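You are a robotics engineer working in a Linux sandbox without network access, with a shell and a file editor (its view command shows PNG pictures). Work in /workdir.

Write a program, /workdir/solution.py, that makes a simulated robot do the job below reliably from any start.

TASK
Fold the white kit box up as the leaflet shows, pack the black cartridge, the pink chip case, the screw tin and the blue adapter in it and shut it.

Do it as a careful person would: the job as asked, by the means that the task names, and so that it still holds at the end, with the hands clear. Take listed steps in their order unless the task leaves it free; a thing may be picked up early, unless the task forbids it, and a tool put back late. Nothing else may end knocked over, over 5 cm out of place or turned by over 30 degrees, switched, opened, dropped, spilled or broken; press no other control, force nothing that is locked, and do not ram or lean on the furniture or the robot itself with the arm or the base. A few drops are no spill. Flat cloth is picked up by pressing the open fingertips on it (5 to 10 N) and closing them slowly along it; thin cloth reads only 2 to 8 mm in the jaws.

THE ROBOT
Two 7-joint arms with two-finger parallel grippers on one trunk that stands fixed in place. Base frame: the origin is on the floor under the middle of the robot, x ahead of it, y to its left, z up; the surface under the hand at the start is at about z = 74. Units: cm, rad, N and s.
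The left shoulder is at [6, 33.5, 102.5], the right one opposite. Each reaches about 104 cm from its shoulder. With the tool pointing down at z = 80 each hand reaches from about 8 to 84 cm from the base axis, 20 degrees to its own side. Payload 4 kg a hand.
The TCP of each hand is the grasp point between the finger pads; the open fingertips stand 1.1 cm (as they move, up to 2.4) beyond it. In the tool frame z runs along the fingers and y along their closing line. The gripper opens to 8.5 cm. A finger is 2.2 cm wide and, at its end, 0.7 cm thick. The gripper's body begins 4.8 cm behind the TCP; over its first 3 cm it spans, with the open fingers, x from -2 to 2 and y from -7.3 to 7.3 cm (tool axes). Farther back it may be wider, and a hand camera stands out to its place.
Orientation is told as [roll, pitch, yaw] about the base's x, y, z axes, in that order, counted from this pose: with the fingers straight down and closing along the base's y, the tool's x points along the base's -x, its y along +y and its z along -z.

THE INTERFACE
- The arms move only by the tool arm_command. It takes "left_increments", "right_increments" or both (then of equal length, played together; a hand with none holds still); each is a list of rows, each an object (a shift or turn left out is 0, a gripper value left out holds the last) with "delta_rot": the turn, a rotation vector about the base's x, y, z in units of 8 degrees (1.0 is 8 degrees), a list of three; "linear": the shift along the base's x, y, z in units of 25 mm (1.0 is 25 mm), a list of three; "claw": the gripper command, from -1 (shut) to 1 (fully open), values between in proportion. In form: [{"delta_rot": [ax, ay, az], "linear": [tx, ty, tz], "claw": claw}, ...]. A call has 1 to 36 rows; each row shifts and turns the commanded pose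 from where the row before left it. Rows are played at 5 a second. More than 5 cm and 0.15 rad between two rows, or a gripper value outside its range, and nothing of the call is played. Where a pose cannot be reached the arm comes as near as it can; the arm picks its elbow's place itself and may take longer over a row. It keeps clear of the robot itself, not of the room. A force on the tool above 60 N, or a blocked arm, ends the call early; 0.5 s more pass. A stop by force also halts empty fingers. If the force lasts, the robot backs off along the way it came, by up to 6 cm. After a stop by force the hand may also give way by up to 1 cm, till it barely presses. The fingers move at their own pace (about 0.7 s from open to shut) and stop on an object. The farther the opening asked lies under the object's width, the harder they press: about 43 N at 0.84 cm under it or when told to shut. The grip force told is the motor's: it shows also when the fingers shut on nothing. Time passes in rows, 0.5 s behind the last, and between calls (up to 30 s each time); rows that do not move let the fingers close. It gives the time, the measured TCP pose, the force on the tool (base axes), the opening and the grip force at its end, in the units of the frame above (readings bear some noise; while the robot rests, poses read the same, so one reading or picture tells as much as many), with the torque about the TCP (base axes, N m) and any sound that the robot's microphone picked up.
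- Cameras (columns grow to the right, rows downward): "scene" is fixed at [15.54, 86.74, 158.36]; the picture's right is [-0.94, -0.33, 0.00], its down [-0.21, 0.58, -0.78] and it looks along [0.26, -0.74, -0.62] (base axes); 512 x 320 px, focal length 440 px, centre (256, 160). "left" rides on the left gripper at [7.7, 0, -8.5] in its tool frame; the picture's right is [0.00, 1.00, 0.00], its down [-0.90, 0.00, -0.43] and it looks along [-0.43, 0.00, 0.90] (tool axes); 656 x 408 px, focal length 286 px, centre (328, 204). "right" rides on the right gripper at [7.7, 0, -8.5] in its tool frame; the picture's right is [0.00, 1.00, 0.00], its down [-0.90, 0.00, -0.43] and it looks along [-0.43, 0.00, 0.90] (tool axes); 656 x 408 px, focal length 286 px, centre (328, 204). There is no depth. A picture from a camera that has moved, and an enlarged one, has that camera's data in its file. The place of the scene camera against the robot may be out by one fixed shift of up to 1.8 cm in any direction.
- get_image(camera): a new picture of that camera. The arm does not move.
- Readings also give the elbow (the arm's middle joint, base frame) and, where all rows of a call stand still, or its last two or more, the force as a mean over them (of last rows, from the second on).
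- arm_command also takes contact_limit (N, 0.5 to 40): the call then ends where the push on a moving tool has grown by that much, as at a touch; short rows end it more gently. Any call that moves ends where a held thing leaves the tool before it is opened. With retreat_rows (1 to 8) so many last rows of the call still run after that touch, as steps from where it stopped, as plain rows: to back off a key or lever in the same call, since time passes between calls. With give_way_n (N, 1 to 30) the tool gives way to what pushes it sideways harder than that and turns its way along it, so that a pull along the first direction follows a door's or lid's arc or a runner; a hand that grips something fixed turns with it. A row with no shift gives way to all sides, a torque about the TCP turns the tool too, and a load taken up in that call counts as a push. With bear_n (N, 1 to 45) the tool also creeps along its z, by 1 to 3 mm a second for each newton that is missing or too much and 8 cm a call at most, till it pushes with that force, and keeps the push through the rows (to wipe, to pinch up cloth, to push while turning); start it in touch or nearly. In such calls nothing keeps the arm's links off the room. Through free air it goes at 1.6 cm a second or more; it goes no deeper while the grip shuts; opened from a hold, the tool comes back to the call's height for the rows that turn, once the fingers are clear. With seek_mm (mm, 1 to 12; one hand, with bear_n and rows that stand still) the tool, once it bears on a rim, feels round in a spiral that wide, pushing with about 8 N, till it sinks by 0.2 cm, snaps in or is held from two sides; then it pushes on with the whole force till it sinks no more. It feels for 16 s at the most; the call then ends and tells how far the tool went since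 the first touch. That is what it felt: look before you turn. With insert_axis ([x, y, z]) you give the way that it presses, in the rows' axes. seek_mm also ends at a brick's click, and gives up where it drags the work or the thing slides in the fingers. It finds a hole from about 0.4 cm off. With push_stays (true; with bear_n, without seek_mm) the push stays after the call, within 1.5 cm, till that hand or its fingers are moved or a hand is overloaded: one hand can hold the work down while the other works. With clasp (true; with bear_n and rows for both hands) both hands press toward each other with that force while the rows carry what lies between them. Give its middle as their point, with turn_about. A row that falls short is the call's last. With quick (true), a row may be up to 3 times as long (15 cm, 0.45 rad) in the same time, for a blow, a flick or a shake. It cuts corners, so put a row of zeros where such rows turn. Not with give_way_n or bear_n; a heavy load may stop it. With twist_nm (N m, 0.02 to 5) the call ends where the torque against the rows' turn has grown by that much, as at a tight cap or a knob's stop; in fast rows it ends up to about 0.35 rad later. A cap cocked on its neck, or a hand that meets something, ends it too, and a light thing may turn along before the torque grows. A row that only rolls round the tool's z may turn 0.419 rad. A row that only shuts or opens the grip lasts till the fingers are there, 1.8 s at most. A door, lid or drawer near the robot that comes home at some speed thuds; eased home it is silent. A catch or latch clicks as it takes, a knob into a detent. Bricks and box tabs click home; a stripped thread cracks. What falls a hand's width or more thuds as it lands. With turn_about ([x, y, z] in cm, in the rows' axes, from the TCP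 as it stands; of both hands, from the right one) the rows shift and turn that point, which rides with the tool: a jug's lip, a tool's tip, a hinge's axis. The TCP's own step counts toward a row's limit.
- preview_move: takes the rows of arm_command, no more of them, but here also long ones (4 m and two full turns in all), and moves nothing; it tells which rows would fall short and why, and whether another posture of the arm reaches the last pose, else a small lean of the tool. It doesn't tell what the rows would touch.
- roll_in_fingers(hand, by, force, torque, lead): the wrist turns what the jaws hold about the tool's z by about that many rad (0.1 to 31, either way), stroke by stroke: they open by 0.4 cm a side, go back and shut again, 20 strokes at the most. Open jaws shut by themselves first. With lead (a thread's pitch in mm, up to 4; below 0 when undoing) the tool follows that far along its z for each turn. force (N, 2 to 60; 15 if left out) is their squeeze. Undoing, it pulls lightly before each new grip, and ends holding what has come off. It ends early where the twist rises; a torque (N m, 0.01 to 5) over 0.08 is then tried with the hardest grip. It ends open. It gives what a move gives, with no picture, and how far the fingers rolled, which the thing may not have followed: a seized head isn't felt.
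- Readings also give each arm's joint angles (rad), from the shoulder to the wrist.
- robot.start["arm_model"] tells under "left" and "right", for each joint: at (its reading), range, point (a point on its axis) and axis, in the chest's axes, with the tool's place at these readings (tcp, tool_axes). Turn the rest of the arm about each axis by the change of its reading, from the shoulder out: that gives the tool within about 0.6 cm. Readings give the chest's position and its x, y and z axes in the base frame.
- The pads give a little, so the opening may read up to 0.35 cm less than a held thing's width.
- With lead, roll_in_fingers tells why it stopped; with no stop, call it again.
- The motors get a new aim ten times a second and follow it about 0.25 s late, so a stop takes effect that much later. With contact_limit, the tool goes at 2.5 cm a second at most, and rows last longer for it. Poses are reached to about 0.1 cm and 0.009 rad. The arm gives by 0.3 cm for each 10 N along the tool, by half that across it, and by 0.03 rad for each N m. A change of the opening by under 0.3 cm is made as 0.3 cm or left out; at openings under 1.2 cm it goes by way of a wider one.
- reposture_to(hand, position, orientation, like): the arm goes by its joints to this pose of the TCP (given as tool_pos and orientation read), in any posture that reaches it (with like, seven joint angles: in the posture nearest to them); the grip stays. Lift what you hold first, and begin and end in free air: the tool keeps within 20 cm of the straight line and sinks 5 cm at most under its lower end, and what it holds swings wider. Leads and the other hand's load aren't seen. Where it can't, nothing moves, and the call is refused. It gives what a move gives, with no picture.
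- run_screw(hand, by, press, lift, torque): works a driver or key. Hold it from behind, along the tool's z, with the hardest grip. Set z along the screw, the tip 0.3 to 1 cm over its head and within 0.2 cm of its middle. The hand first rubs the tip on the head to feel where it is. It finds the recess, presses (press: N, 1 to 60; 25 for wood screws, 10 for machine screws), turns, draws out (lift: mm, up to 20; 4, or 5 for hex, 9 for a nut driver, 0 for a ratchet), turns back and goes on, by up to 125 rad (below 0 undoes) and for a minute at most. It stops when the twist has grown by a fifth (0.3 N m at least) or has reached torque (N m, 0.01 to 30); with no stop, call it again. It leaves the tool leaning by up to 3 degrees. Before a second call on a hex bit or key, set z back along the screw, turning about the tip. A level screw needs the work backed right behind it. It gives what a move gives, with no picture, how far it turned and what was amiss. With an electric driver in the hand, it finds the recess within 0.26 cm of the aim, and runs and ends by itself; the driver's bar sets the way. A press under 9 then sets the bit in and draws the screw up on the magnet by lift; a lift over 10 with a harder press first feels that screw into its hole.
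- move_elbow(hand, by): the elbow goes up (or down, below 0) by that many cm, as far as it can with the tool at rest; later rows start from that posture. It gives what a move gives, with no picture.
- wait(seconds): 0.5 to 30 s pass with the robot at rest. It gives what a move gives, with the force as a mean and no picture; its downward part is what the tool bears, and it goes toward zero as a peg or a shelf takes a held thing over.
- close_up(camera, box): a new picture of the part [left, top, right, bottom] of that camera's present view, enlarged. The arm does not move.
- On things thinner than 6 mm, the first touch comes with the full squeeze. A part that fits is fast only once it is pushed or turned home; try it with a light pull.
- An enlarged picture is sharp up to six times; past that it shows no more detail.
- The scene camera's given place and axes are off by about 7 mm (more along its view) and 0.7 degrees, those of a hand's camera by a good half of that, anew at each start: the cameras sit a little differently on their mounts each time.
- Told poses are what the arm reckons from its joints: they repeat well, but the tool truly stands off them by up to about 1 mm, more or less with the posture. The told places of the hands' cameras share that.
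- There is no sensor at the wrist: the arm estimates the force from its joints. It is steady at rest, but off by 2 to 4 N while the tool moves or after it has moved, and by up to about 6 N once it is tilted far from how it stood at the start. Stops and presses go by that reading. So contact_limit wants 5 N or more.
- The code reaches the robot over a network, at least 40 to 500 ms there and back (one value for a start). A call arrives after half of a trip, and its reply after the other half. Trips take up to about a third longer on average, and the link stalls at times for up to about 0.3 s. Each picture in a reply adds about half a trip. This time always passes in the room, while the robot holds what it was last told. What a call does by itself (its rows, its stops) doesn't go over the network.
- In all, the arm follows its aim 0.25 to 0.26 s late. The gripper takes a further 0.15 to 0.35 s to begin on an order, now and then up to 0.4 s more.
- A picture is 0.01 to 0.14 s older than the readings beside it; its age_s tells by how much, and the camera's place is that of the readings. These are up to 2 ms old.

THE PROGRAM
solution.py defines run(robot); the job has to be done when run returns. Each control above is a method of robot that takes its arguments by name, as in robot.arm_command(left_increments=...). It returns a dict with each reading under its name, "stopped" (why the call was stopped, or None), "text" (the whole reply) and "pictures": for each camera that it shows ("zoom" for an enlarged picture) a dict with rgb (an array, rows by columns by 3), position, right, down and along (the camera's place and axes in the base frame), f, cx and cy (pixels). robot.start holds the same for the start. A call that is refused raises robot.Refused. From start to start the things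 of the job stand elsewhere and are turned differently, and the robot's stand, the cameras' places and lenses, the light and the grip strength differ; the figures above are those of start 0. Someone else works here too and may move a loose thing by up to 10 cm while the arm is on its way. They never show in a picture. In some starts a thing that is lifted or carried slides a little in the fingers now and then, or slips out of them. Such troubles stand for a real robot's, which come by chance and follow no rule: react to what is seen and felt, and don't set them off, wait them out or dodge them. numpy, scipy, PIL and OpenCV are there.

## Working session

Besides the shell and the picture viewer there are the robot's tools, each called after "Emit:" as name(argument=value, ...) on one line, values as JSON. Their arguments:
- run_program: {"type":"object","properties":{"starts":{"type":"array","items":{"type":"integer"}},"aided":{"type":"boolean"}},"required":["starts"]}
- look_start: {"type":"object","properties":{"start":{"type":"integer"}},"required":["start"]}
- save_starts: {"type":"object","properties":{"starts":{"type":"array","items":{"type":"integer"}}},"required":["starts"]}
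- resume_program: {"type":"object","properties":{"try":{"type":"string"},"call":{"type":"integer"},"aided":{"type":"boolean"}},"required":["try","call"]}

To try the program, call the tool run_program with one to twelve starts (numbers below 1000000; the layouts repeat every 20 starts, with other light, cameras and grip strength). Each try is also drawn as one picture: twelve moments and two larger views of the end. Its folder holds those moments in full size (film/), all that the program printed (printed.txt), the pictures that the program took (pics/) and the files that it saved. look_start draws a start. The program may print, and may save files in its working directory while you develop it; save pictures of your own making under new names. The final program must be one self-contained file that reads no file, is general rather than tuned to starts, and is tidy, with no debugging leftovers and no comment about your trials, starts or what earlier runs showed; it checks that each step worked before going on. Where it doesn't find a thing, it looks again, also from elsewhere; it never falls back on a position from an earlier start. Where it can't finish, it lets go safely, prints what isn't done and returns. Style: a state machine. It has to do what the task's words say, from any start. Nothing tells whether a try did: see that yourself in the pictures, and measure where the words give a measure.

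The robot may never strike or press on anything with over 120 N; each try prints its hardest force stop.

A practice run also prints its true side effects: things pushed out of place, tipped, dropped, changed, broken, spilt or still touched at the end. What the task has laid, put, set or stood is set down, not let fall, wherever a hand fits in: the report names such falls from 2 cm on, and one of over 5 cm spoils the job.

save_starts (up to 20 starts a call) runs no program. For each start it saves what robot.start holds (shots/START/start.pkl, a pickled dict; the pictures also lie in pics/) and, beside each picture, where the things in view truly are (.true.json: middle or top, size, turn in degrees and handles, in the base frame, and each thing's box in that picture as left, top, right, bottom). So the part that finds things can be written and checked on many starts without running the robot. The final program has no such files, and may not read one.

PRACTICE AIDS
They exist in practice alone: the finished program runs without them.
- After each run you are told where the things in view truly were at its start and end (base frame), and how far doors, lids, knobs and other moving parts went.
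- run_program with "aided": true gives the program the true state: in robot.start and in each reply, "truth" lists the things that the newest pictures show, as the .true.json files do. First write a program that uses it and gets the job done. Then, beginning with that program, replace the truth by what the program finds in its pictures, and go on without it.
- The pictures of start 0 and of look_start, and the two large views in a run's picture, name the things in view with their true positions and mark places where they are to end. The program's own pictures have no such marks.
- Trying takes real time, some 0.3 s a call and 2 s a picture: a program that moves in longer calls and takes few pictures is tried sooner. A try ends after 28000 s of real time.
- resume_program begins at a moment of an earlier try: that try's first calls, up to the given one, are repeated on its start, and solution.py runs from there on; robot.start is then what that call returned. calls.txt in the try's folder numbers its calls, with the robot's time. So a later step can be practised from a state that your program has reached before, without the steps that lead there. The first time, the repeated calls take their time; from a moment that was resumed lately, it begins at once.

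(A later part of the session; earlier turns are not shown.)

```bash
cd /workdir && cat src/1_base.py src/2_arms.py src/3_box.py
```

```text
"""Fold the flat kit box, pack its four parts and shut it.

Lengths are in cm, angles in degrees, heights above the table. The box frame has its origin
in the middle of the box's floor, u toward the lid and v to the left of that.

A hand's pose is (x, y, z, azimuth, lean, gap): where its fingertips are, the direction in which
its camera stands out, how far its body leans that way, and how far the fingers are open.
"""
from contextlib import suppress
from itertools import product

import cv2
import numpy as np
from scipy.spatial.transform import Rotation

TABLE = 74.0
HANDS = ('left', 'right')
SIDE = {'left': 1, 'right': -1}
OTHER = {'left': 'right', 'right': 'left'}


class Trouble(Exception):
    """A step did not go as it should."""


def sin(degrees):
    return np.sin(np.radians(degrees))


def cos(degrees):
    return np.cos(np.radians(degrees))


def heading(degrees):
    return np.stack([cos(degrees), sin(degrees)], -1)


def bearing(vector):
    return np.degrees(np.arctan2(vector[..., 1], vector[..., 0]))


def wrap(degrees, period=360):
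    return (degrees + period / 2) % period - period / 2


def length(vector):
    return np.linalg.norm(vector, axis=-1)


def placed(pose, points):
    """Points of the frame (x, y, turn) in the base frame; any further coordinate stays."""
    pose, points = np.asarray(pose, float), np.asarray(points, float)
    c, s = cos(pose[..., 2]), sin(pose[..., 2])
    u, v = points[..., 0], points[..., 1]
    x, y = pose[..., 0] + c * u - s * v, pose[..., 1] + s * u + c * v
    rest = [np.broadcast_to(points[..., k], x.shape) for k in range(2, points.shape[-1])]
    return np.stack([x, y] + rest, -1)


def local(pose, points):
    """Base-frame points (x, y) in the frame (x, y, turn)."""
    pose = np.asarray(pose, float)
    offset = np.asarray(points, float)[..., :2] - pose[..., :2]
    return placed(pose * [0, 0, -1], offset)


# ------------------------------------------------------------------------------------ the arms

FINGER = 1.1            # half the width of a finger
FULL_GAP = 8.5
TIP_TO_WRIST = 33.35
UPPER_ARM, FOREARM = 42.1, 31.4
SHOULDER = {hand: np.array([6.0, 33.5 * SIDE[hand], 102.5 - TABLE]) for hand in HANDS}
TOOL_DOWN = np.diag([-1.0, 1.0, -1.0])
ELBOW_SWING = np.array([-0.55, 0, -1, 0, 0.75, 0, -0.6])    # how the joints turn as an elbow swings outward


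def tool_axes(azimuth, lean):
    c, s, cl, sl = cos(azimuth), sin(azimuth), cos(lean), sin(lean)
    return np.array([[cl * c, s, -sl * c], [cl * s, -c, -sl * s], [-sl, 0.0, -cl]])


def tip_beyond_tcp(gap):
    return np.sqrt(5.75 ** 2 - (gap / 2 - 0.56) ** 2) - 3.32


def tool_up(pose):
    azimuth, lean = pose[..., 3], pose[..., 4]
    return np.stack([sin(lean) * cos(azimuth), sin(lean) * sin(azimuth), cos(lean)], -1)


def wrist_of(pose):
    return pose[..., :3] + TIP_TO_WRIST * tool_up(pose)


def elbow_of(hand, pose):
    """Where the elbow settles for a pose: above the line to the wrist and a little outward."""
    span = wrist_of(pose) - SHOULDER[hand]
    distance = length(span)[..., None]
    along = span / distance
    foot = np.minimum((distance ** 2 + UPPER_ARM ** 2 - FOREARM ** 2) / (2 * distance), UPPER_ARM)
    out = np.array([0.0, 0.3 * SIDE[hand], 1.0])
    out = out - (along @ out)[..., None] * along
    return SHOULDER[hand] + foot * along + np.sqrt(UPPER_ARM ** 2 - foot ** 2) * out / length(out)[..., None]


def strain(hand, pose):
    """0 for a pose that the arm takes with ease; it grows as the arm nears its limits."""
    wrist = wrist_of(pose)
    distance = length(wrist - SHOULDER[hand])
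    forearm = elbow_of(hand, pose) - wrist
    bend = np.degrees(np.arccos(np.clip(np.sum(forearm * tool_up(pose), -1) / length(forearm), -1, 1)))
    excess = [distance - 69.5, 27.5 - distance, (bend - 106) / 3, 15 - length(wrist[..., :2])]
    return np.maximum(excess, 0).sum(0)


def room_between(poses):
    """How near the middle lines of the two arms come to each other, with the hands in these poses."""
    joints = {hand: (SHOULDER[hand], elbow_of(hand, pose), wrist_of(pose), pose[..., :3]) for hand, pose in poses.items()}
    rooms = []
    for hand, (_, elbow, wrist, _) in joints.items():
        other = joints[OTHER[hand]]
        for point, (start, end) in product((wrist, (wrist + elbow) / 2), zip(other, other[1:])):
            share = np.sum((point - start) * (end - start), -1) / length(end - start) ** 2
            rooms.append(length(point - start - np.clip(share, 0, 1)[..., None] * (end - start)))
    return np.min(rooms, 0)


def roll_room(hand, pose):
    """How far the hand is from the end of its roll, where its camera points at the elbow."""
    return np.abs(wrap(pose[..., 3] - bearing(elbow_of(hand, pose) - wrist_of(pose))))


def within_reach(hand, pose):
    """The pose, drawn toward the shoulder at the same height if it lies too far out."""
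    span = wrist_of(pose) - SHOULDER[hand]
    share = min(np.sqrt(72 ** 2 - span[2] ** 2) / length(span[:2]), 1)
    return pose + np.r_[(share - 1) * span[:2], 0, 0, 0, 0]


def altered(pose, **values):
    pose = np.array(pose, float)
    for key, value in values.items():
        pose[('x', 'y', 'z', 'azimuth', 'lean', 'gap').index(key)] = value
    return pose


class Arms:
    """Moves the fingertips along straight lines and keeps track of what has been commanded."""

    def __init__(self, robot):
        self.robot = robot
        self.reading = robot.start
        self.pose, self.sent = {}, {}
        self.missed = {hand: [] for hand in HANDS}      # poses at which a hand fell short
        self.clicks = 0
        for hand in HANDS:
            self.adopt_reading(hand, min(self.gap(hand), FULL_GAP))

    def gap(self, hand):
        return float(self.reading[hand + '_grip_width'])

    def force(self, hand):
        return np.array(self.reading[hand + '_force'], float)

    def tcp(self, hand):
        axes = Rotation.from_euler('xyz', self.reading[hand + '_orientation']).as_matrix() @ TOOL_DOWN
        return np.array(self.reading[hand + '_tool_pos']) - [0, 0, TABLE], axes

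    def tip(self, hand):
        point, axes = self.tcp(hand)
        return point + axes[:, 2] * tip_beyond_tcp(self.gap(hand))

    def strain(self, hand, pose):
        """A pose's strain, and more of it near where this hand has fallen short before."""
        offsets = [length(wrist_of(pose) - wrist_of(missed)) + 0.05 * np.abs(wrap(pose[..., 3] - missed[3]))
                   for missed in self.missed[hand]]
        return strain(hand, pose) + sum(5 * np.maximum(1 - offset / 14, 0) for offset in offsets)

    def adopt_reading(self, hand, gap):
        point, axes = self.sent[hand] = self.tcp(hand)
        azimuth = np.degrees(np.arctan2(axes[0, 1], -axes[1, 1]))
        lean = np.degrees(np.arcsin(-axes[2, 0]))
        self.pose[hand] = np.r_[point + axes[:, 2] * tip_beyond_tcp(gap), azimuth, lean, gap]

    def row_to(self, hand, pose):
        axes = tool_axes(pose[3], pose[4])
        point = pose[:3] - axes[:, 2] * tip_beyond_tcp(pose[5])
        last_point, last_axes = self.sent[hand]
        self.pose[hand], self.sent[hand] = pose, (point, axes)
        turn = np.degrees(Rotation.from_matrix(axes @ last_axes.T).as_rotvec())
        return {'linear': ((point - last_point) / 2.5).tolist(), 'delta_rot': (turn / 8).tolist(),
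                'claw': float(np.clip(2 * pose[5] / FULL_GAP - 1, -1, 1))}

    def move(self, paths, step=3.0, dwell=0.0, touch=None, turn=8.0, exact=True):
        """Lead each hand through its list of poses, by `step` cm and `turn` degrees a row.

        The lists are played together. With `touch` (N) the move ends at a contact and returns True.
        Unless it has to be `exact`, it may also end where a hand falls short of a pose.
        """
        last = {hand: self.pose[hand] for hand in paths}
        track = []
        for index in range(max(len(path) for path in paths.values())):
            change = {}
            for hand, path in paths.items():
                change[hand] = np.array(path[min(index, len(path) - 1)], float) - last[hand]
                change[hand][3] = wrap(change[hand][3])
            count = max(max(length(c[:3]) / step, length(c[3:5]) / turn, 1) for c in change.values())
            count = int(np.ceil(count - 1e-6))
            track += [{hand: last[hand] + change[hand] * k / count for hand in paths} for k in range(1, count + 1)]
            last = track[-1]
        track += [last] * int(round(5 * dwell))
        options = {'contact_limit': touch} if touch else {}
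        for first in range(0, len(track), 36):
            rows = {hand + '_increments': [self.row_to(hand, poses[hand]) for poses in track[first:first + 36]]
                    for hand in paths}
            if self.play(rows, options, exact):
                return True
        return False

    def play(self, rows, options, exact):
        hands = [hand for hand in HANDS if hand + '_increments' in rows]
        try:
            self.reading = self.robot.arm_command(**rows, **options)
        except self.robot.Refused as refusal:
            for hand in hands:
                self.adopt_reading(hand, self.pose[hand][5])
            raise Trouble(f'a move was refused ({refusal})')
        text, stopped = self.reading['text'], self.reading['stopped']
        self.clicks += sum(line.count('click') for line in text.splitlines() if line.startswith('heard'))
        short = [hand for hand in hands if f'{hand} hand out of reach' in text]
        for hand in hands if stopped or short else ():
            self.adopt_reading(hand, self.pose[hand][5])
        if short and exact:
            self.missed[short[0]].append(self.pose[short[0]])
            raise Trouble(f'the {short[0]} hand could not reach its pose')
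        if stopped and not options:
            raise Trouble(f'a move was stopped ({stopped})')
        return bool(stopped or short)

    def lower(self, goals, touch=10):
        """Go down slowly to these poses, at which nothing should touch the hands."""
        if self.move({hand: [goal] for hand, goal in goals.items()}, step=0.5, dwell=0.2, touch=touch):
            raise Trouble('a hand met something on its way down')

    def set_gap(self, hand, gap):
        self.move({hand: [altered(self.pose[hand], gap=gap)]}, dwell=0.8)

    def lift(self, height, hands=HANDS):
        """Draw the hands straight up; one after the other where the arms are in each other's way."""
        for group in [hands] + 2 * [[hand] for hand in hands]:
            low = [hand for hand in group if self.pose[hand][2] < height - 0.3]
            if low:
                self.move({hand: [altered(self.pose[hand], z=height)] for hand in low}, step=3.0, exact=False)
                self.catch_up(low)
        if min(self.pose[hand][2] for hand in hands) < 7:
            raise Trouble('a hand cannot be lifted clear')

    def catch_up(self, hands):
        """Go on from where these free hands are, if that is not where they were sent."""
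        for hand in hands:
            if length(self.tcp(hand)[0] - self.sent[hand][0]) > 0.3:
                self.adopt_reading(hand, self.pose[hand][5])

    def swing_elbow_out(self, hand):
        """Take an elbow that points inward out of the other arm's way, with the hand staying where it is."""
        joints = np.array(self.reading[hand + '_joint angles'])
        if joints[2] > -0.25:
            like = joints + (joints[2] + 0.6) * ELBOW_SWING
            with suppress(self.robot.Refused):
                self.reading = self.robot.reposture_to(hand=hand, position=self.reading[hand + '_tool_pos'],
                                                       orientation=self.reading[hand + '_orientation'], like=like.tolist())
                self.adopt_reading(hand, self.pose[hand][5])

    def last_joint(self, hand, goal, turn):
        """The angle that the hand's last joint will have when it has gone to a pose with this turn."""
        elbow = np.array(self.reading[hand + '_elbow']) - [0, 0, TABLE]
        swing = wrap(bearing(elbow_of(hand, goal) - wrist_of(goal)) - bearing(elbow - wrist_of(self.pose[hand])))
        return np.degrees(self.reading[hand + '_joint angles'][6]) - SIDE[hand] * (turn - swing)

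    def roll_to(self, hand, goal):
        """The turn that brings the hand to a pose without passing the end of its last joint."""
        turn = wrap(goal[3] - self.pose[hand][3])
        joint = self.last_joint(hand, goal, turn)
        return turn - SIDE[hand] * (wrap(joint - 12) + 12 - joint)

    def waiting_pose(self, hand, poses, height):
        """An easy pose for this hand that leaves the other one room to go through these poses."""
        now, side = self.pose[hand], SIDE[hand]
        aside = max(np.max(side * np.array(poses)[:, 1]) + 32, side * now[1], 10)
        pose = altered(now, x=np.clip(now[0], 36, 52), y=side * aside, z=max(now[2], height), lean=0)
        joint = self.last_joint(hand, pose, 0)
        return altered(pose, azimuth=now[3] + side * (joint - np.clip(joint, -120, 120)))

    def make_way(self, hand, poses):
        """Take the other hand out of the way if this one would come near it in these poses."""
        other = OTHER[hand]
        goal = self.waiting_pose(other, poses, self.pose[other][2])
        if abs(goal[1] - self.pose[other][1]) > 3:
            self.move({other: [goal]}, step=4.4)

    def travel(self, goals, height, middle):
        """Bring the hands over to new poses at a safe height, turning them on their own sides.

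        `middle` is the y that divides these sides. A hand without a goal waits on its side.
        """
        self.lift(height)
        goals = {hand: within_reach(hand, np.array(goal, float)) for hand, goal in goals.items()}
        paths = {}
        for hand in HANDS:
            now, side = self.pose[hand], SIDE[hand]
            goal = goals[hand] if hand in goals else self.waiting_pose(hand, [(0, middle), goals[OTHER[hand]][:2]], height)
            turn = self.roll_to(hand, goal)
            start, end = (np.array([np.clip(pose[0], 36, 56), side * max(side * middle + 22, side * pose[1]),
                                    max(pose[2], height), now[3] + turned, 0, goal[5]])
                          for pose, turned in ((now, np.clip(turn, -15, 15)), (goal, turn)))
            near = abs(turn) < 20 and length(goal[:2] - now[:2]) < 8
            paths[hand] = [] if near else list(np.linspace(start, end, 4)) if hand in goals else [goal]
            paths[hand] += [goal]
        self.move(paths, step=4.4, dwell=0.2, exact=False)
        self.catch_up(HANDS)
        if any(length(self.pose[hand][:3] - goal[:3]) > 1 or abs(wrap(self.pose[hand][3] - goal[3])) > 10
               for hand, goal in goals.items()):
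            self.move({hand: [path[-1]] for hand, path in paths.items()}, dwell=0.2)
# ------------------------------------------------------------------------------------- the box

CARD = 0.3              # thickness of the card
WALL = 4.3              # from a wall's foot crease to its top crease
FLOOR_U, FLOOR_V = 7.41, 8.65
SIDE_HEIGHT = 4.35
EAR_U = 7.06
WALL_TOP, INNER_WALL = 0.69, 4.15
LID, LID_V = 13.81, 8.22
WING, FLAP = 3.5, 3.44
FLAP_U = FLOOR_U + WALL + LID
FRONT_RIM = (-7.06, 4.6)    # u and height of the finished front wall's top


def mirrored(outline):
    return [(u, -v) for u, v in outline[::-1]]


def symmetric(outline):
    return outline + mirrored(outline)


def make_panels():
    """name: (parent, point on its crease, crease axis, outline), all as they lie in the flat blank."""
    panels = {
        'floor': (None, (0, 0), (0, 1), symmetric([(7.41, 8.65), (-7.41, 8.65)])),
        'front wall': ('floor', (-7.41, 0), (0, 1), symmetric([(-7.41, 8.9), (-11.71, 8.9)])),
        'wall top': ('front wall', (-11.71, 0), (0, 1), symmetric([(-11.71, 8.45), (-12.4, 8.45)])),
        'inner wall': ('wall top', (-12.4, 0), (0, 1), symmetric([(-12.4, 8.45), (-16.55, 8.2)])),
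        'back wall': ('floor', (7.41, 0), (0, -1), symmetric([(11.71, 8.72), (7.41, 8.72)])),
        'lid': ('back wall', (11.71, 0), (0, -1), symmetric([(25.52, 8.25), (11.71, 8.25)])),
        'lid flap': ('lid', (25.52, 0), (0, -1), symmetric([(28.95, 6.6), (25.52, 7.8)]))}
    for side in HANDS:
        sign = SIDE[side]
        flip = list if sign > 0 else mirrored
        panels[side + ' side'] = ('floor', (0, sign * FLOOR_V), (sign, 0),
                                  flip([(-7.06, 8.65), (7.06, 8.65), (7.06, 13.0), (-7.06, 13.0)]))
        panels[side + ' front ear'] = (side + ' side', (-EAR_U, 0), (0, 1), flip(
            [(-7.06, 9.0), (-7.06, 12.85), (-10.7, 12.85), (-12.7, 11.85), (-12.7, 9.0)]))
        panels[side + ' back ear'] = (side + ' side', (EAR_U, 0), (0, -1), flip(
            [(7.06, 9.0), (12.15, 9.0), (12.15, 11.85), (10.15, 12.85), (7.06, 12.85)]))
        panels[side + ' lid wing'] = ('lid', (0, sign * LID_V), (sign, 0), flip(
            [(12.35, 8.22), (24.95, 8.22), (23.55, 11.72), (16.3, 11.72), (14.0, 10.5), (13.1, 9.75), (12.5, 8.95)]))
    return panels


PANELS = make_panels()
CREASES = list(PANELS)[1:]
LOCKED = {'left side': 90, 'right side': 90, 'left front ear': 90, 'right front ear': 90,
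          'front wall': 89, 'wall top': 88, 'inner wall': 91}


def panel_frames(angle):
    """name: (rotation, shift) that take a panel from its place in the blank to its place in the box."""
    frames = {}
    for name, (parent, point, axis, _) in PANELS.items():
        outer, shift = frames[parent] if parent else (np.eye(3), np.array([0, 0, CARD / 2]))
        cross = np.array([[0, 0, axis[1]], [0, 0, -axis[0]], [-axis[1], axis[0], 0]])
        turn = np.eye(3) + sin(angle[name]) * cross + (1 - cos(angle[name])) * cross @ cross
        point = np.array([*point, 0.0])
        frames[name] = outer @ turn, shift + outer @ (point - turn @ point)
    return frames


def along_path(corners, spacing):
    """Points on the straight lines through these corners, at most `spacing` apart."""
    corners = np.asarray(corners, float)
    legs = [np.linspace(a, b, int(length((b - a)[:3]) / spacing) + 1, endpoint=False) for a, b in zip(corners, corners[1:])]
    return np.concatenate(legs + [corners[-1:]])


class Box:
    """What is known of the box: its pose (x, y, turn) and the angle of each crease."""

    def __init__(self, pose=None, angle=()):
        self.pose = pose
        self.angle = {**dict.fromkeys(PANELS, 0.0), **dict(angle)}

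    def points(self):
        """Points on the edges of all panels, in the box frame."""
        return np.concatenate([along_path(PANELS[name][3] + PANELS[name][3][:1], 0.8) @ turn[:, :2].T + shift
                               for name, (turn, shift) in panel_frames(self.angle).items()])

    def top(self):
        return self.points()[:, 2].max()

    def holds(self, part):
        return bool(self.front_locked() and np.all(np.abs(local(self.pose, part)) < [6.5, 8]))

    def front_edge_height(self):
        slopes = np.cumsum([self.angle[name] for name in ('front wall', 'wall top', 'inner wall')])
        return sin(slopes) @ [WALL, WALL_TOP, INNER_WALL] + 4 * (slopes[-1] > 90)

    def front_locked(self):
        return self.angle['front wall'] > 80 and self.angle['wall top'] + self.angle['inner wall'] > 165

    def lid_down(self):
        return self.angle['back wall'] + self.angle['lid'] < 30

    def is_shut(self):
        return self.angle['back wall'] > 82 and self.angle['back wall'] + self.angle['lid'] > 174


def lid_point(back, lid, reach):
    """(u, z) on the lid's outer face, `reach` from its crease, at these angles of back wall and lid."""
    crease = np.array([FLOOR_U, CARD / 2]) + WALL * heading(back)
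    return crease + reach * heading(back + lid) + CARD / 2 * heading(back + lid - 90)


def flap_point(lid, flap, reach):
    """(u, z) on the flap's outer face, `reach` from its crease, while the back wall stands."""
    crease = np.array([FLOOR_U, CARD / 2 + WALL]) + LID * heading(90 + lid)
    return crease + reach * heading(90 + lid + flap) + CARD / 2 * heading(lid + flap)


def curl_point(front, curl, reach):
    """(-u, z) of a finger's lower edge that bears on the inner wall, `reach` from its crease.

    `front` is the front wall's angle, and `curl` how much further the inner wall is turned.
    """
    inner = front + curl
    crease = (np.array([FLOOR_U, CARD / 2]) + WALL * heading(front)
              + WALL_TOP * heading(front + min(90, 0.7 * curl)) + CARD / 2 * heading(inner - 90))
    point, edge = crease + reach * heading(inner), crease + INNER_WALL * heading(inner)
    return max(point[0], edge[0]), point[1]


# The parts: width (across which they are gripped), length, height, and their place (u, v) in the box.
PARTS = {'black cartridge': ((4.6, 5.8, 1.8), (-2.5, 3.0)),
         'pink chip case': ((3.8, 5.6, 2.0), (3.4, -3.5)),
         'screw tin': ((4.4, 4.4, 2.1), (3.5, 3.1)),
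         'blue adapter': ((3.4, 5.4, 1.7), (-2.8, -3.6))}
ROUND_PART = 'screw tin'
GRIP_HEIGHT = 0.5       # of the fingertips above a part's foot
```

```bash
cd /workdir && cat src/dev.py build v/res.py v/fw.py /tmp/m0.py; ls; ls tries 2>/dev/null | tail -30
```

```text
# ---------------- dev logging
import pickle, time
TRUTH = {}; LOG = []; DEV = {'n': 0, 'last': {}, 'verbose': VERBOSE}
AB = {'left side':'SL','right side':'SR','left front ear':'fl','right front ear':'fr','left back ear':'bl','right back ear':'br','front wall':'F','wall top':'T','inner wall':'I','back wall':'B','lid':'L','left lid wing':'wl','right lid wing':'wr','lid flap':'fp'}
def take_truth(r):
    for t in r.get('truth') or []:
        TRUTH[t['name'].replace('white kit box', '').strip() or 'box'] = t
def changes(key='last'):
    last = DEV.setdefault(key, {}); o = ''
    for n, a in AB.items():
        if n in TRUTH and abs(TRUTH[n]['now'] - last.get(n, 0)) > 1.5:
            last[n] = TRUTH[n]['now']; o += f' {a}={last[n]:.0f}'
    for n in ['box'] + list(PARTS):
        if n in TRUTH:
            t = TRUTH[n]; q = np.r_[t['centre'], t['yaw'] / 5, t.get('tilt', 0) / 5]
            if n not in last or np.abs(q - last[n]).max() > 0.35:
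                last[n] = q; o += f" {n.split()[0]}({q[0]:.1f} {q[1]:.1f} {q[2]-74:.1f} y{wrap(t['yaw']+90):.0f}" + (f" t{t['tilt']}" if t.get('tilt') else '') + ')'
    return o
def note(*a): DEV['file'].write(' '.join(map(str, a)) + '\n'); DEV['file'].flush()
class Spy:
    def __init__(s, robot):
        s.r = robot; s.Refused = robot.Refused; s.start = robot.start
        if 'left_tool_pos' not in s.start: s.start = robot.wait(seconds=0.5)
        take_truth(robot.start); s.keep('start', s.start, {})
    def keep(s, name, r, k):
        e = {a: b for a, b in r.items() if a not in ('pictures', 'arm_model')}
        e.update(wall=time.time(), call=DEV['n'], what=name, state=DEV.get('state'), pictures={c: {a: b for a, b in p.items() if a != 'rgb'} for c, p in r.get('pictures', {}).items()})
        LOG.append(e)
    def __getattr__(s, name):
        def f(**k):
            DEV['n'] += 1
            r = getattr(s.r, name)(**k); take_truth(r); s.keep(name, r, k)
            if name == 'arm_command':
                o = f"#{DEV['n']}"; job = DEV.get('job'); P = job.box.pose if job and job.box.pose is not None else np.zeros(3)
                for h in HANDS:
                    if h + '_increments' in k:
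                        ax = Rotation.from_euler('xyz', r[h + '_orientation']).as_matrix() @ TOOL_DOWN
                        p = np.array(r[h + '_tool_pos']) + ax[:, 2] * tip_beyond_tcp(r[h + '_grip_width']); q = local(P, p); F = local(P * [0, 0, 1], r[h + '_force'])
                        o += f" {h[0].upper()}[{q[0]:.1f} {q[1]:.1f} {p[2]-74:.2f}|{F[0]:.0f} {F[1]:.0f} {r[h + '_force'][2]:.0f}" + (f"|w{r[h + '_grip_width']} {r[h + '_grip_force']:.0f}N" if r[h + '_grip_width'] > .05 else '') + (f"|j7 {np.degrees(r[h + '_joint angles'][6]):.0f}" if p[2] > 84 else '') + ']'
                ex = [l for l in r['text'].split('\n') if l and not l.startswith(('clock', 'left_', 'right_', 'chest', 'left joints', 'right joints', 'stops so far', 'truth'))]
                note(o, changes(), *(['  !', str(ex)[:300]] if ex else []))
            elif (c := changes()): note(f"#{DEV['n']} {name}", c)
            return r
        return f
def spy_eyes(job):
    eyes = job.eyes
    def report(tag, t0):
        b = job.box
        if b.pose is None: return note('   ~', tag, 'no box')
        o = f"   ~{tag} #{DEV['n']} {time.process_time()-t0:.1f}s q{DEV.get('q', 0):.2f} box({b.pose[0]:.1f} {b.pose[1]:.1f} {wrap(b.pose[2]):.1f})"
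        last = DEV.setdefault('est', {})
        for n, a in AB.items():
            if abs(b.angle[n] - last.get(n, 0)) > 1.5:
                last[n] = b.angle[n]; o += f' {a}={b.angle[n]:.0f}' + (f"/{TRUTH[n]['now']:.0f}" if n in TRUTH else '')
        for n, p in job.parts.items():
            if n in eyes.in_sight:
                if n in TRUTH:
                    e = length(p[:2] - TRUTH[n]['centre'][:2]); a = 0 if n == ROUND_PART else wrap(p[2] - TRUTH[n]['yaw'] - 90, 180)
                    if e > 0.45 or abs(a) > 6: o += f" BAD {n.split()[0]} {e:.2f} {a:.0f}"
                if n not in last or length(p[:2] - last[n]) > 0.5:
                    last[n] = p[:2].copy(); o += f" {n.split()[0]}({p[0]:.1f} {p[1]:.1f} {p[2]:.0f})"
        o += ' sight ' + ''.join(n[:2] + ',' for n in PARTS if n in eyes.in_sight)
        note(o)
    def wrapf(name):
        f = getattr(eyes, name)
        def g(*a, **k):
            t0 = time.process_time()
            LOG.append({'what': 'eyes.' + name, 'call': DEV['n'], 'args': a, 'pose': None if job.box.pose is None else job.box.pose.copy(), 'angle': dict(job.box.angle),
                        'parts': {n: p.copy() for n, p in job.parts.items()}, 'mounts': {h: m.copy() for h, m in eyes.mounts.items()}, 'wood': dict(eyes.wood)})
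            try: return f(*a, **k)
            finally: report(name, t0)
        setattr(eyes, name, g)
    wrapf('look'); wrapf('survey')
    adopt, slid = eyes.adopt, eyes.has_slid
    def adopt2(match):
        DEV['q'] = match.quality(3); return adopt(match)
    def slid2(hand, name, before):
        now = eyes.hold_picture(hand, name)
        l = cv2.matchTemplate(now, before[26:-26, 26:-26], cv2.TM_CCOEFF_NORMED)
        note('   ~slid', np.array(np.unravel_index(l.argmax(), l.shape)) - 26, f'{l.max():.2f} {l[18:-18, 18:-18].max():.2f}')
        return l.max() > l[18:-18, 18:-18].max() + 0.15
    eyes.adopt = adopt2; eyes.has_slid = slid2
def run(robot):
    DEV['file'] = open('log.txt', 'w')
    job = DEV['job'] = Job(Spy(robot))
    spy_eyes(job)
    def wrapped(name, f):
        def g():
            DEV['state'] = name
            if name != 'decide': note(f"== {name} {job.subject if isinstance(job.subject, str) else np.round(job.subject, 1) if isinstance(job.subject, np.ndarray) else job.subject and job.subject[0]} #{DEV['n']} t={job.arms.reading['clock']:.0f}")
            if STOP and STOP(job, name): raise SystemExit
            try: return f()
            except Trouble as t: note('!! ', t); raise
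            finally:
                if name != 'decide' and VERBOSE: print(f"#{DEV['n']} {name}:{changes('state')}" if False else f"#{DEV['n']} {name}:{changes('st')}")
        return g
    job.states = {n: wrapped(n, f) for n, f in job.states.items()}
    try: job.run()
    except SystemExit: pass
    finally:
        pickle.dump(LOG, open('log.pkl', 'wb')); print('calls', DEV['n'], 'clock', job.arms.reading['clock'])
#!/bin/bash
# ./build final | stub | dev  [extra file]
cd /workdir
case $1 in
 final) cat src/[1-7]_*.py > solution.py;;
 stub) (cat src/[1-35-7]_*.py; echo "VERBOSE=${V:-0}; STOP=None"; cat src/stub.py src/dev.py $2) > solution.py;;
 dev) (cat src/[1-7]_*.py; echo "VERBOSE=${V:-0}; STOP=None"; cat src/dev.py $2) > solution.py;;
esac
python3 -m py_compile solution.py && python3 -c "import solution"
"""res.py RUN CALL [more.py]: build a dev solution that resumes after CALL with the Eyes' state of the next look"""
import sys,pickle,subprocess,os,numpy as np
run,call=sys.argv[1],int(sys.argv[2])
L=pickle.load(open(f'/workdir/runs/{run}/log.pkl','rb'))
e=[e for e in L if e['what'].startswith('eyes.') and e['call']>=call][0]
f=lambda d:{k:np.round(v,4).tolist() for k,v in d.items()}
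src=f'''
_init = Job.__init__
def _resumed(self, robot):
    _init(self, robot)
    self.box.pose = np.array({np.round(e['pose'],3).tolist()}); self.box.angle = {f(e['angle'])}
    self.parts.update({{k: np.array(v) for k, v in {f(e['parts'])}.items()}})
    for h, m in {f(e['mounts'])}.items(): self.eyes.mounts[h][:] = m
    self.eyes.wood.update({f(e['wood'])})
    t = self.eyes.table; t.front = {[x for x in L if x['what']=='eyes.look'][0]['pose'][0]-19:.1f}; t.taken = lambda p: np.zeros(p.shape[:-1], bool)
    first = [globals().get('FIRST', 'decide')]
    self.states['survey'] = lambda: first.pop() if first and first[0] != 'survey' else self.survey()
Job.__init__ = _resumed
'''
if len(sys.argv)>3: src+=open(sys.argv[3]).read()
open('/tmp/extra.py','w').write(src); subprocess.run(['/workdir/build','dev','/tmp/extra.py'],env=dict(os.environ,V='0'))
import sys,glob,pickle,numpy as np
# front wall history: F,T,I after each arm call in the first 'roll the front wall'
for d in sorted(sum([glob.glob('/workdir/runs/'+g) for g in sys.argv[1:]],[])):
    try: L=pickle.load(open(d+'/log.pkl','rb'))
    except Exception: continue
    T={}; o=[]; seen=False
    for e in L:
        for t in e.get('truth') or []: T[t['name'].replace('white kit box ','')]=t
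        if e.get('state')=='roll the front wall' and e['what']=='arm_command':
            seen=True
            v=tuple(int(round(T[k]['now'])) if k in T else -99 for k in ('front wall','wall top','inner wall'))
            c='*'*sum(l.count('click') for l in e['text'].splitlines() if l.startswith('heard'))
            if (not o or np.abs(np.subtract(v,o[-1][0])).max()>5 or c) and max(v)>3: o.append((v,c))
        elif seen and e.get('state') not in (None,'roll the front wall'): break
    print(d.split('/')[-1],' '.join('%d/%d/%d'%v+c for v,c in o[:17]))
STOP = lambda job, name: name not in ('decide', 'survey', 'roll the front wall') or job.tried['roll the front wall'] > 1
__pycache__
build
e.py
e_tuck.py
lsim.py
maps.py
mk
mont.py
pics
prim.py
rect.py
runs
shots
solution.py
src
start0
v
xlib.py
```

```bash
cd /workdir && python3 v/fw.py '046*' '051*' '052*' '053*' '05[4-9]*' '06*'; ls runs | tail -40 | tr '\n' ' '
```

```text
046_start1 4/27/15 0/9/0 0/31/14 8/69/12 35/72/9 75/72/9 78/89/12 91/99/33 90/98/56 88/94/65 88/86/77 89/76/93 90/70/106 52/53/62
046_start12 2/34/15 0/13/0 0/44/13 10/68/12 40/70/9 81/67/8 85/83/11 91/98/33 90/98/56 88/96/62 88/83/82 89/75/95 90/74/107 89/80/98** 91/86/93
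046_start14 10/17/14 0/22/16 3/36/31
046_start3 6/24/15 0/7/0 0/30/15 9/66/14 36/70/11 76/70/10 78/88/13 91/98/34 90/98/56 88/84/80 90/70/107 89/80/99**
046_start4 4/29/15 0/10/0 0/38/14 8/68/12 36/72/10 77/72/8 79/91/10 91/98/34 90/98/56 88/94/65 89/75/95 90/74/106 89/81/98**
046_start5 6/26/15 0/8/0 0/30/15 8/66/15 35/71/12 74/71/11 77/90/13 91/98/34 90/98/56 88/93/66 88/78/90 90/70/109 89/80/98** 91/86/93
046_start8 6/24/15 0/8/0 0/34/15 8/66/14 35/70/11 76/70/10 77/87/13 91/98/32 90/98/57 88/95/64 89/76/93 90/72/108 89/81/98**
046_start9 
051_start1 5/24/15 0/8/0 0/28/15 7/65/15 35/69/12 74/71/11 80/71/12 78/89/13 91/98/36 90/98/56 88/92/67 88/82/84 89/75/94 90/70/108 89/81/98** 89/87/92
051_start10 4/28/15 0/10/0 0/38/14 10/65/12 38/68/9 77/69/8 80/88/11 91/98/33 90/98/56 88/95/64 88/81/86 89/74/96 90/76/104 89/80/98** 91/86/92
051_start11 3/31/15 0/12/2 0/41/16 11/64/15 40/67/12 80/66/11 84/84/12 91/98/35 90/98/57 88/88/74 88/81/86 89/70/104 90/76/104 89/80/99** 91/86/93
051_start14 4/28/15 0/10/2 0/39/17 9/64/16 38/67/13 78/66/12 79/83/16 91/98/32 90/98/56 88/95/63 88/90/72 88/77/91 90/70/106 90/76/103 91/83/96**
051_start5 5/26/15 0/8/0 0/29/14 7/68/13 34/72/10 73/74/9 75/93/11 91/99/35 90/98/57 88/89/72 88/79/88 89/73/99 88/72/92 89/70/105 90/76/104 90/82/99** 91/88/90
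051_start7 2/31/15 0/12/0 0/40/14 10/66/12 38/70/9 80/68/8 82/86/11 91/98/34 90/98/56 88/95/63 88/82/84 89/75/96 90/77/104 89/80/98** 91/86/93
051_start8 6/22/14 0/6/0 0/25/15 7/65/13 34/70/10 74/72/10 76/91/12 91/99/36 90/98/57 88/95/64 88/80/86 89/74/96 90/76/104 89/81/98**
051_start9 7/20/14 0/5/0 0/24/15 9/52/27 36/57/25 75/61/23 78/78/24 91/98/37 90/98/57 88/85/79 89/75/95 90/70/107 90/77/103 89/80/99** 91/86/93
052_start20 4/29/15 0/10/0 0/42/14 10/65/13 37/69/10 78/69/8 80/87/11 91/98/33 90/98/56 88/95/63 88/79/88 89/73/99 89/81/98**
052_start22 2/32/15 0/12/2 0/39/15 11/63/14 40/65/12 80/64/11 83/82/14 91/98/33 90/98/56 88/96/63 88/83/81 88/79/88 89/73/99 88/74/89 90/70/108 90/79/100 90/80/100**
053_start26 0/20/38 0/7/17 3/19/40 13/24/60 45/24/61 87/22/57 92/25/64 91/18/93 91/27/105 89/39/111 90/51/119 91/58/122 88/48/109 91/57/122 88/45/104 91/54/123 84/40/94
053_start28 5/26/15 0/8/-1 0/36/14 10/65/12 38/66/9 77/68/9 80/83/12 91/98/33 90/98/56 88/96/63 88/86/77 89/78/91 90/70/106 89/80/99 90/81/99**
053_start33 4/30/15 0/11/0 0/38/14 10/64/12 37/67/10 75/70/9 78/88/12 91/82/6
053_start35 6/24/15 0/7/-1 0/27/15 9/64/13 36/68/11 74/71/10 76/92/11 91/98/38 90/98/57 88/86/77 88/79/88 89/74/96 90/77/103 89/81/98** 91/87/92
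053_start36 4/28/15 0/9/0 0/32/14 9/65/12 35/70/9 75/71/9 77/90/12 91/98/36 90/98/57 88/95/63 88/81/86 89/73/98 89/81/98**
053_start37 4/30/15 0/10/2 0/37/16 11/63/15 39/65/12 78/66/12 79/86/14 91/98/33 90/98/56 88/96/63 88/82/83 88/78/89 89/71/103 90/71/109 90/76/102 91/91/88**
053_start38 6/24/14 0/7/0 0/27/14 9/65/12 36/67/10 73/72/9 75/92/12 91/99/36 90/98/57 88/95/64 88/86/78 88/85/71 89/77/91 90/70/108 90/76/104 89/80/99** 91/87/92
053_start39 0/37/15 0/16/2 2/42/14 13/64/14 42/66/11 86/62/10 92/66/18 91/98/34 90/98/56 88/96/62 88/82/84 89/77/92 90/75/106 89/80/99**
054_start26 0/22/36 0/7/15 3/21/37 13/27/56 44/28/55 86/27/52 91/27/62 91/19/93 91/29/105 89/40/111 90/51/120 91/58/122 88/48/109 89/45/117 91/57/122 88/49/106 89/45/115
055_start26 0/19/38 0/6/17 3/19/41 13/23/60 46/23/61 87/21/57 85/24/72 92/24/65 92/31/59 91/20/96 90/32/106 89/42/112 90/51/122 91/57/122 88/47/109 91/57/122 87/45/103
056_start26 0/27/29 0/11/11 3/28/29 12/48/33 43/52/31 85/48/27 83/51/46 90/62/30 92/66/24 91/62/42 82/76/40 91/89/43 90/98/56 88/96/62 88/84/80 89/75/95 90/76/104
058_start26 6/23/14 0/7/0 0/34/26 11/56/24 41/61/21 84/57/20 89/69/22 87/77/60 88/91/68 89/78/90 90/70/109 90/76/104 91/82/97**
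059_start26 0/30/25 0/12/9 7/29/22 8/56/25 0/84/21 0/43/10
063_start41 9/17/14 0/18/23 3/15/79 27/16/84 8/4/44 16/10/67 43/12/72 79/13/76 85/15/82 92/20/79 91/18/85
063_start45 12/13/12 0/18/19 0/9/83 0/4/41 3/7/54 11/13/76 38/14/79 72/14/81 76/14/87 91/19/109 89/27/116 90/31/122 91/44/125 91/54/124 88/44/108 91/51/124 91/57/122
063_start46 8/21/14 0/6/0 0/41/14 10/68/12 38/73/10 81/68/8 84/86/10 91/98/33 90/98/56 88/96/62 88/85/79 89/76/92 90/70/108 89/80/99** 91/86/93
063_start49 10/16/14 0/18/22 0/11/87 0/4/43 3/7/54 12/12/76 40/13/79 75/13/81 80/14/87 91/18/106 89/33/111 89/36/117 90/43/124 91/53/124 89/46/111 91/56/122 88/47/106
063_start52 8/20/14 0/4/-1 0/27/28 11/49/30 38/55/28 80/54/25 85/64/31 87/78/59 88/93/67 88/79/88 89/71/103 90/77/102 90/82/96**
063_start53 11/14/12 0/18/17 2/14/74 28/16/81 64/16/86 69/15/96 90/19/117 90/38/119 91/47/124 91/56/123 89/48/112 91/57/122 87/45/104 91/52/123 91/58/122 85/42/99 43/32/72
063_start54 11/15/14 0/15/24 0/8/87 0/2/43 4/5/57 14/10/79 39/11/83 73/11/85 78/11/91 92/16/90 90/25/127 91/32/128 91/44/126 91/53/125 86/40/102 90/44/125 91/51/124
063_start59 12/13/12 0/19/20 0/15/73 0/4/34 5/10/49 13/16/68 42/17/69 83/16/66 88/18/75 92/17/82 90/24/120 90/32/126 91/47/125 91/56/123 89/45/115 91/57/122 89/47/110
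046_start4 046_start5 046_start8 046_start9 047_start1 048_start1 049_start1 050_start1 051_start1 051_start10 051_start11 051_start14 051_start5 051_start7 051_start8 051_start9 052_start20 052_start22 053_start26 053_start28 053_start33 053_start35 053_start36 053_start37 053_start38 053_start39 054_start26 055_start26 056_start26 057_start39 058_start26 059_start26 063_start41 063_start45 063_start46 063_start49 063_start52 063_start53 063_start54 063_start59 
```

```bash
cd /workdir && for r in 063_start41 063_start52 053_start28 053_start26; do echo $r; grep -A22 -m1 "== roll the front" runs/$r/log.txt | cut -c1-170; done
```

```text
063_start41
== roll the front wall None #88 t=199
#89 L[-24.6 14.6 12.10|1 1 0|j7 152] R[13.4 -12.7 12.10|-1 -1 -1|j7 -53] 
#90 L[-18.6 -0.0 12.05|1 -1 -0|j7 134] R[4.6 -0.1 11.95|-1 0 -0|j7 -74] 
   ~look #93 0.4s q0.85 box(48.3 2.3 -35.3) sight pi,sc,
#94 L[-18.6 -0.0 4.95|1 0 1] R[4.5 0.0 5.49|-1 -1 -3] 
#95 L[-18.6 0.0 0.95|1 0 1] R[4.5 0.0 1.41|-2 -1 0] 
#96 L[-18.6 -0.0 -0.05|-1 -0 7] R[4.5 0.1 0.56|-2 -8 22] 
   ~look #98 0.3s q0.82 box(48.2 2.3 -35.2) sight 
#99 L[-17.5 0.0 -0.00|-10 -0 4] R[4.6 0.1 0.54|2 -9 28] 
#100 L[-17.3 0.1 -0.01|-22 0 9] R[4.8 0.2 0.54|7 -7 26]  box(48.6 2.4 0.1 y-35)
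#101 L[-16.2 0.0 3.63|-10 0 3] R[4.9 0.2 0.53|6 -6 26]  F=9 T=17 I=14
#102 L[-18.4 0.1 0.03|1 -1 0] R[4.9 0.3 0.54|-0 -8 27]  F=0 T=2 I=-0
#103 L[-17.2 0.1 -0.04|-10 -2 3] R[4.9 0.3 0.53|4 -6 26] 
#104 L[-16.2 0.1 2.75|-19 0 10] R[4.9 0.3 0.53|5 -6 25]  T=18 I=23
#105 L[-12.8 0.1 3.99|-4 -0 2] R[5.0 0.3 0.53|4 -6 26]  F=3 T=15 I=79
#106 L[-10.3 0.1 5.52|-3 0 1] R[5.0 0.3 0.53|3 -5 26]  F=27 I=84
#107 L[-6.2 0.0 5.63|-1 -0 1] R[5.0 0.3 0.54|1 -6 26]  F=8 T=4 I=44
#108 L[-5.8 0.0 5.12|1 0 2] R[4.9 0.3 0.54|1 -6 26] 
#109 L[-5.8 0.0 4.26|1 -0 3] R[4.9 0.3 0.54|1 -6 26] 
#110 L[-3.0 0.1 1.97|1 -1 2] R[4.9 0.3 0.54|-1 -6 27] 
#111 L[-4.1 0.0 0.67|1 -1 2] R[4.9 0.3 0.54|-7 -10 36] 
#112 L[-4.8 -0.0 0.71|1 -0 0] R[5.0 0.4 0.55|-9 -9 36] 
#113 L[-5.6 -0.0 0.78|1 -1 1] R[5.0 0.4 0.57|-12 -8 36] 
063_start52
== roll the front wall None #116 t=263
#117 L[14.7 3.2 12.34|-1 -1 -1|j7 -70] R[-29.1 -2.9 12.35|-1 -2 1|j7 -87] 
#118 L[4.5 0.1 11.99|1 -1 -1|j7 -107] R[-18.8 -0.1 11.98|-0 1 1|j7 -114] 
   ~look #121 0.3s q0.83 box(42.6 -0.7 77.8) sight bl,
#122 L[4.6 -0.0 5.52|1 -1 -2] R[-18.8 -0.1 4.93|1 1 2] 
#123 L[4.6 0.1 1.45|-0 -0 -1] R[-18.8 -0.1 0.98|0 0 2] 
#124 L[4.5 0.0 0.60|4 6 28] R[-18.8 -0.1 -0.00|2 1 9] 
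   ~look #126 0.3s q0.79 box(42.6 -0.6 77.9) sight 
#127 L[4.5 -0.0 0.59|10 6 28] R[-17.7 -0.1 0.03|-7 -1 1] 
#128 L[4.3 -0.1 0.56|14 5 28] R[-17.6 -0.1 0.03|-22 -2 6] 
#129 L[4.4 -0.1 0.56|11 5 27] R[-16.4 -0.0 3.76|-9 -2 3]  F=8 T=20 I=14
#130 L[4.4 -0.1 0.57|2 4 24] R[-18.9 -0.1 -0.00|2 -0 3]  F=-0 T=4 I=-1
#131 L[4.4 -0.1 0.57|8 5 26] R[-17.6 -0.1 0.02|-8 -2 1] 
#132 L[4.4 -0.2 0.56|8 5 26] R[-15.9 -0.1 2.73|-7 -2 5]  T=27 I=28
#133 L[4.4 -0.2 0.56|6 4 25] R[-13.2 -0.1 3.98|-4 1 2]  F=11 T=49 I=30
#134 L[4.4 -0.2 0.56|5 4 25] R[-10.7 -0.1 5.63|-6 2 1]  F=38 T=55 I=28
#135 L[4.4 -0.2 0.56|2 3 24] R[-6.5 -0.1 5.87|-1 -0 6]  SR=77 fl=91 fr=93 F=80 I=25
#136 L[4.4 -0.2 0.56|2 2 24] R[-6.0 -0.1 5.59|1 1 10]  fl=98 fr=100 F=85
#137 L[4.4 -0.2 0.56|2 2 24] R[-5.9 -0.1 4.89|2 2 14]  SL=83 SR=83 T=64 I=31
#138 L[4.4 -0.2 0.57|1 3 24] R[-3.2 -0.1 2.20|1 1 6]  SL=88 SR=88 fl=90 fr=90 F=87 T=78 I=59
#139 L[4.4 -0.2 0.56|-4 5 33] R[-4.1 -0.1 0.84|5 -1 5]  SL=89 SR=89 T=93 I=67
#140 L[4.4 -0.2 0.61|-9 5 33] R[-4.2 -0.1 0.88|16 -1 2] 
#141 L[4.4 -0.2 0.61|-14 3 32] R[-4.8 -0.1 1.12|19 -1 1]  T=79 I=88
053_start28
== roll the front wall None #97 t=214
#98 L[-22.2 18.9 12.21|1 -0 -1|j7 119] R[6.9 -19.2 12.16|-0 2 -1|j7 -35] 
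#99 L[-18.8 -0.1 11.97|1 -0 0|j7 113] R[4.8 0.0 12.03|-1 1 -0|j7 -48] 
   ~look #101 0.3s q0.69 box(54.1 -8.2 -13.9) sight 
#102 L[-18.8 -0.0 4.98|0 -0 0] R[4.7 0.1 5.47|-1 1 1] 
#103 L[-18.8 -0.0 1.03|0 1 1] R[4.7 -0.0 1.49|-2 3 1] 
#104 L[-18.7 -0.0 -0.01|2 1 4] R[4.7 0.1 0.59|-7 -5 24] 
   ~look #106 0.2s q0.58 box(54.1 -8.3 -14.0) sight 
#107 L[-17.5 -0.1 0.01|-6 1 2] R[4.8 0.2 0.57|-3 -4 29] 
#108 L[-17.4 -0.1 -0.01|-16 1 4] R[4.9 0.2 0.57|6 1 24]  box(54.3 -8.3 0.1 y-14)
#109 L[-16.0 -0.1 3.76|-8 1 3] R[5.0 0.2 0.55|6 1 24]  F=5 T=26 I=15
#110 L[-18.8 0.0 -0.03|1 -1 1] R[5.0 0.2 0.56|-4 -2 27]  F=-0 T=8 I=-1
#111 L[-17.3 0.0 -0.00|-6 1 3] R[5.0 0.3 0.56|1 -0 25] 
#112 L[-15.8 -0.1 2.58|-9 0 4] R[5.0 0.2 0.56|1 0 25]  T=36 I=14
#113 L[-13.0 -0.0 3.97|-3 -1 2] R[5.0 0.3 0.56|-1 -0 26]  F=10 T=65 I=12
#114 L[-10.6 -0.0 5.74|-3 1 1] R[5.0 0.3 0.56|-2 -2 26]  F=38 I=9
#115 L[-6.5 0.0 5.91|-1 0 4] R[5.0 0.3 0.56|-4 -2 27]  SR=78 fl=92 fr=92 F=77 T=68
#116 L[-6.0 0.0 5.68|-0 1 7] R[5.0 0.3 0.56|-4 -2 27]  fl=98 fr=98 F=81
#117 L[-5.8 0.0 4.88|2 -0 6] R[5.0 0.3 0.56|-4 -2 27]  SL=86 SR=86 T=83 I=12
#118 L[-3.1 -0.0 2.53|4 -1 7] R[5.0 0.3 0.57|-6 -2 28]  SL=90 SR=91 fl=92 fr=93 F=91 T=98 I=33
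#119 L[-3.7 0.0 1.31|7 -0 8] R[5.0 0.3 0.60|-14 -5 36]  fl=90 fr=90 I=56
#120 L[-4.0 0.1 1.27|14 -2 2] R[5.1 0.3 0.58|-17 -6 38]  F=88 T=97 I=61
#121 L[-4.1 0.2 1.42|24 -4 1] R[5.4 0.5 0.59|-18 -3 36]  I=63
053_start26
== roll the front wall None #87 t=184
#88 L[15.0 -3.4 12.27|-0 0 4|j7 -96] R[-28.7 3.8 12.25|0 -1 0|j7 -54] 
#89 L[4.6 -0.3 12.01|1 -0 1|j7 -116] R[-18.6 0.1 11.95|0 -2 -0|j7 -86] 
   ~look #91 0.4s q0.60 box(41.6 6.2 105.5) sight bl,
#92 L[4.5 -0.3 5.45|1 -0 1] R[-18.6 0.0 4.91|2 -1 -1] 
#93 L[4.6 -0.3 1.44|-0 -2 2] R[-18.6 0.0 0.94|-0 -3 -1] 
#94 L[4.5 -0.3 0.55|5 2 38] R[-18.6 0.0 -0.04|1 -0 7] 
   ~look #96 0.2s q0.39 box(41.6 6.5 105.3) sight 
#97 L[4.2 -0.2 0.54|10 2 32] R[-18.0 -0.0 -0.01|-11 0 3] 
#98 L[4.2 -0.2 0.53|17 3 35] R[-18.0 0.0 -0.00|-20 -1 4] 
#99 L[4.2 -0.3 0.53|15 3 34] R[-16.1 0.0 3.71|-6 -0 3]  T=20 I=38
#100 L[4.2 -0.3 0.56|3 1 29] R[-19.1 0.0 -0.02|1 -2 -0]  T=7 I=17
#101 L[4.2 -0.3 0.54|12 2 33] R[-17.7 0.1 -0.03|-7 -1 4] 
#102 L[4.2 -0.3 0.54|12 2 33] R[-15.9 0.1 2.40|-4 -0 3]  F=3 T=19 I=40
#103 L[4.2 -0.3 0.54|9 2 32] R[-13.5 0.1 3.83|-5 -0 0]  F=13 T=24 I=60
#104 L[4.2 -0.3 0.54|8 1 31] R[-10.9 0.1 5.64|-3 -1 3]  F=45
#105 L[4.2 -0.3 0.56|4 1 30] R[-6.8 0.1 5.75|-0 0 4]  SL=78 fl=89 fr=89 F=87 T=22 I=57
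#106 L[4.2 -0.3 0.56|4 1 29] R[-6.3 0.1 5.40|1 0 5]  fl=94 fr=94 F=91 I=61
#107 L[4.2 -0.3 0.56|4 0 29] R[-6.2 0.1 5.12|1 4 17]  T=25 I=64
#108 L[4.2 -0.3 0.55|3 1 31] R[-3.5 -0.4 3.96|-4 0 34]  SL=80 SR=80 fl=92 T=18 I=93
#109 L[4.2 -0.3 0.56|-4 2 39] R[-3.7 -0.5 2.61|8 -1 29]  SL=83 SR=83 fr=92 T=27 I=105
#110 L[4.2 -0.3 0.57|-9 2 37] R[-4.4 -0.5 1.63|10 -6 12]  SL=85 SR=85 fl=89 fr=89 F=89 T=39 I=111
#111 L[4.2 -0.3 0.58|-14 1 35] R[-5.5 -0.3 0.98|9 -6 -1]  SL=87 SR=87 T=51 I=119
```

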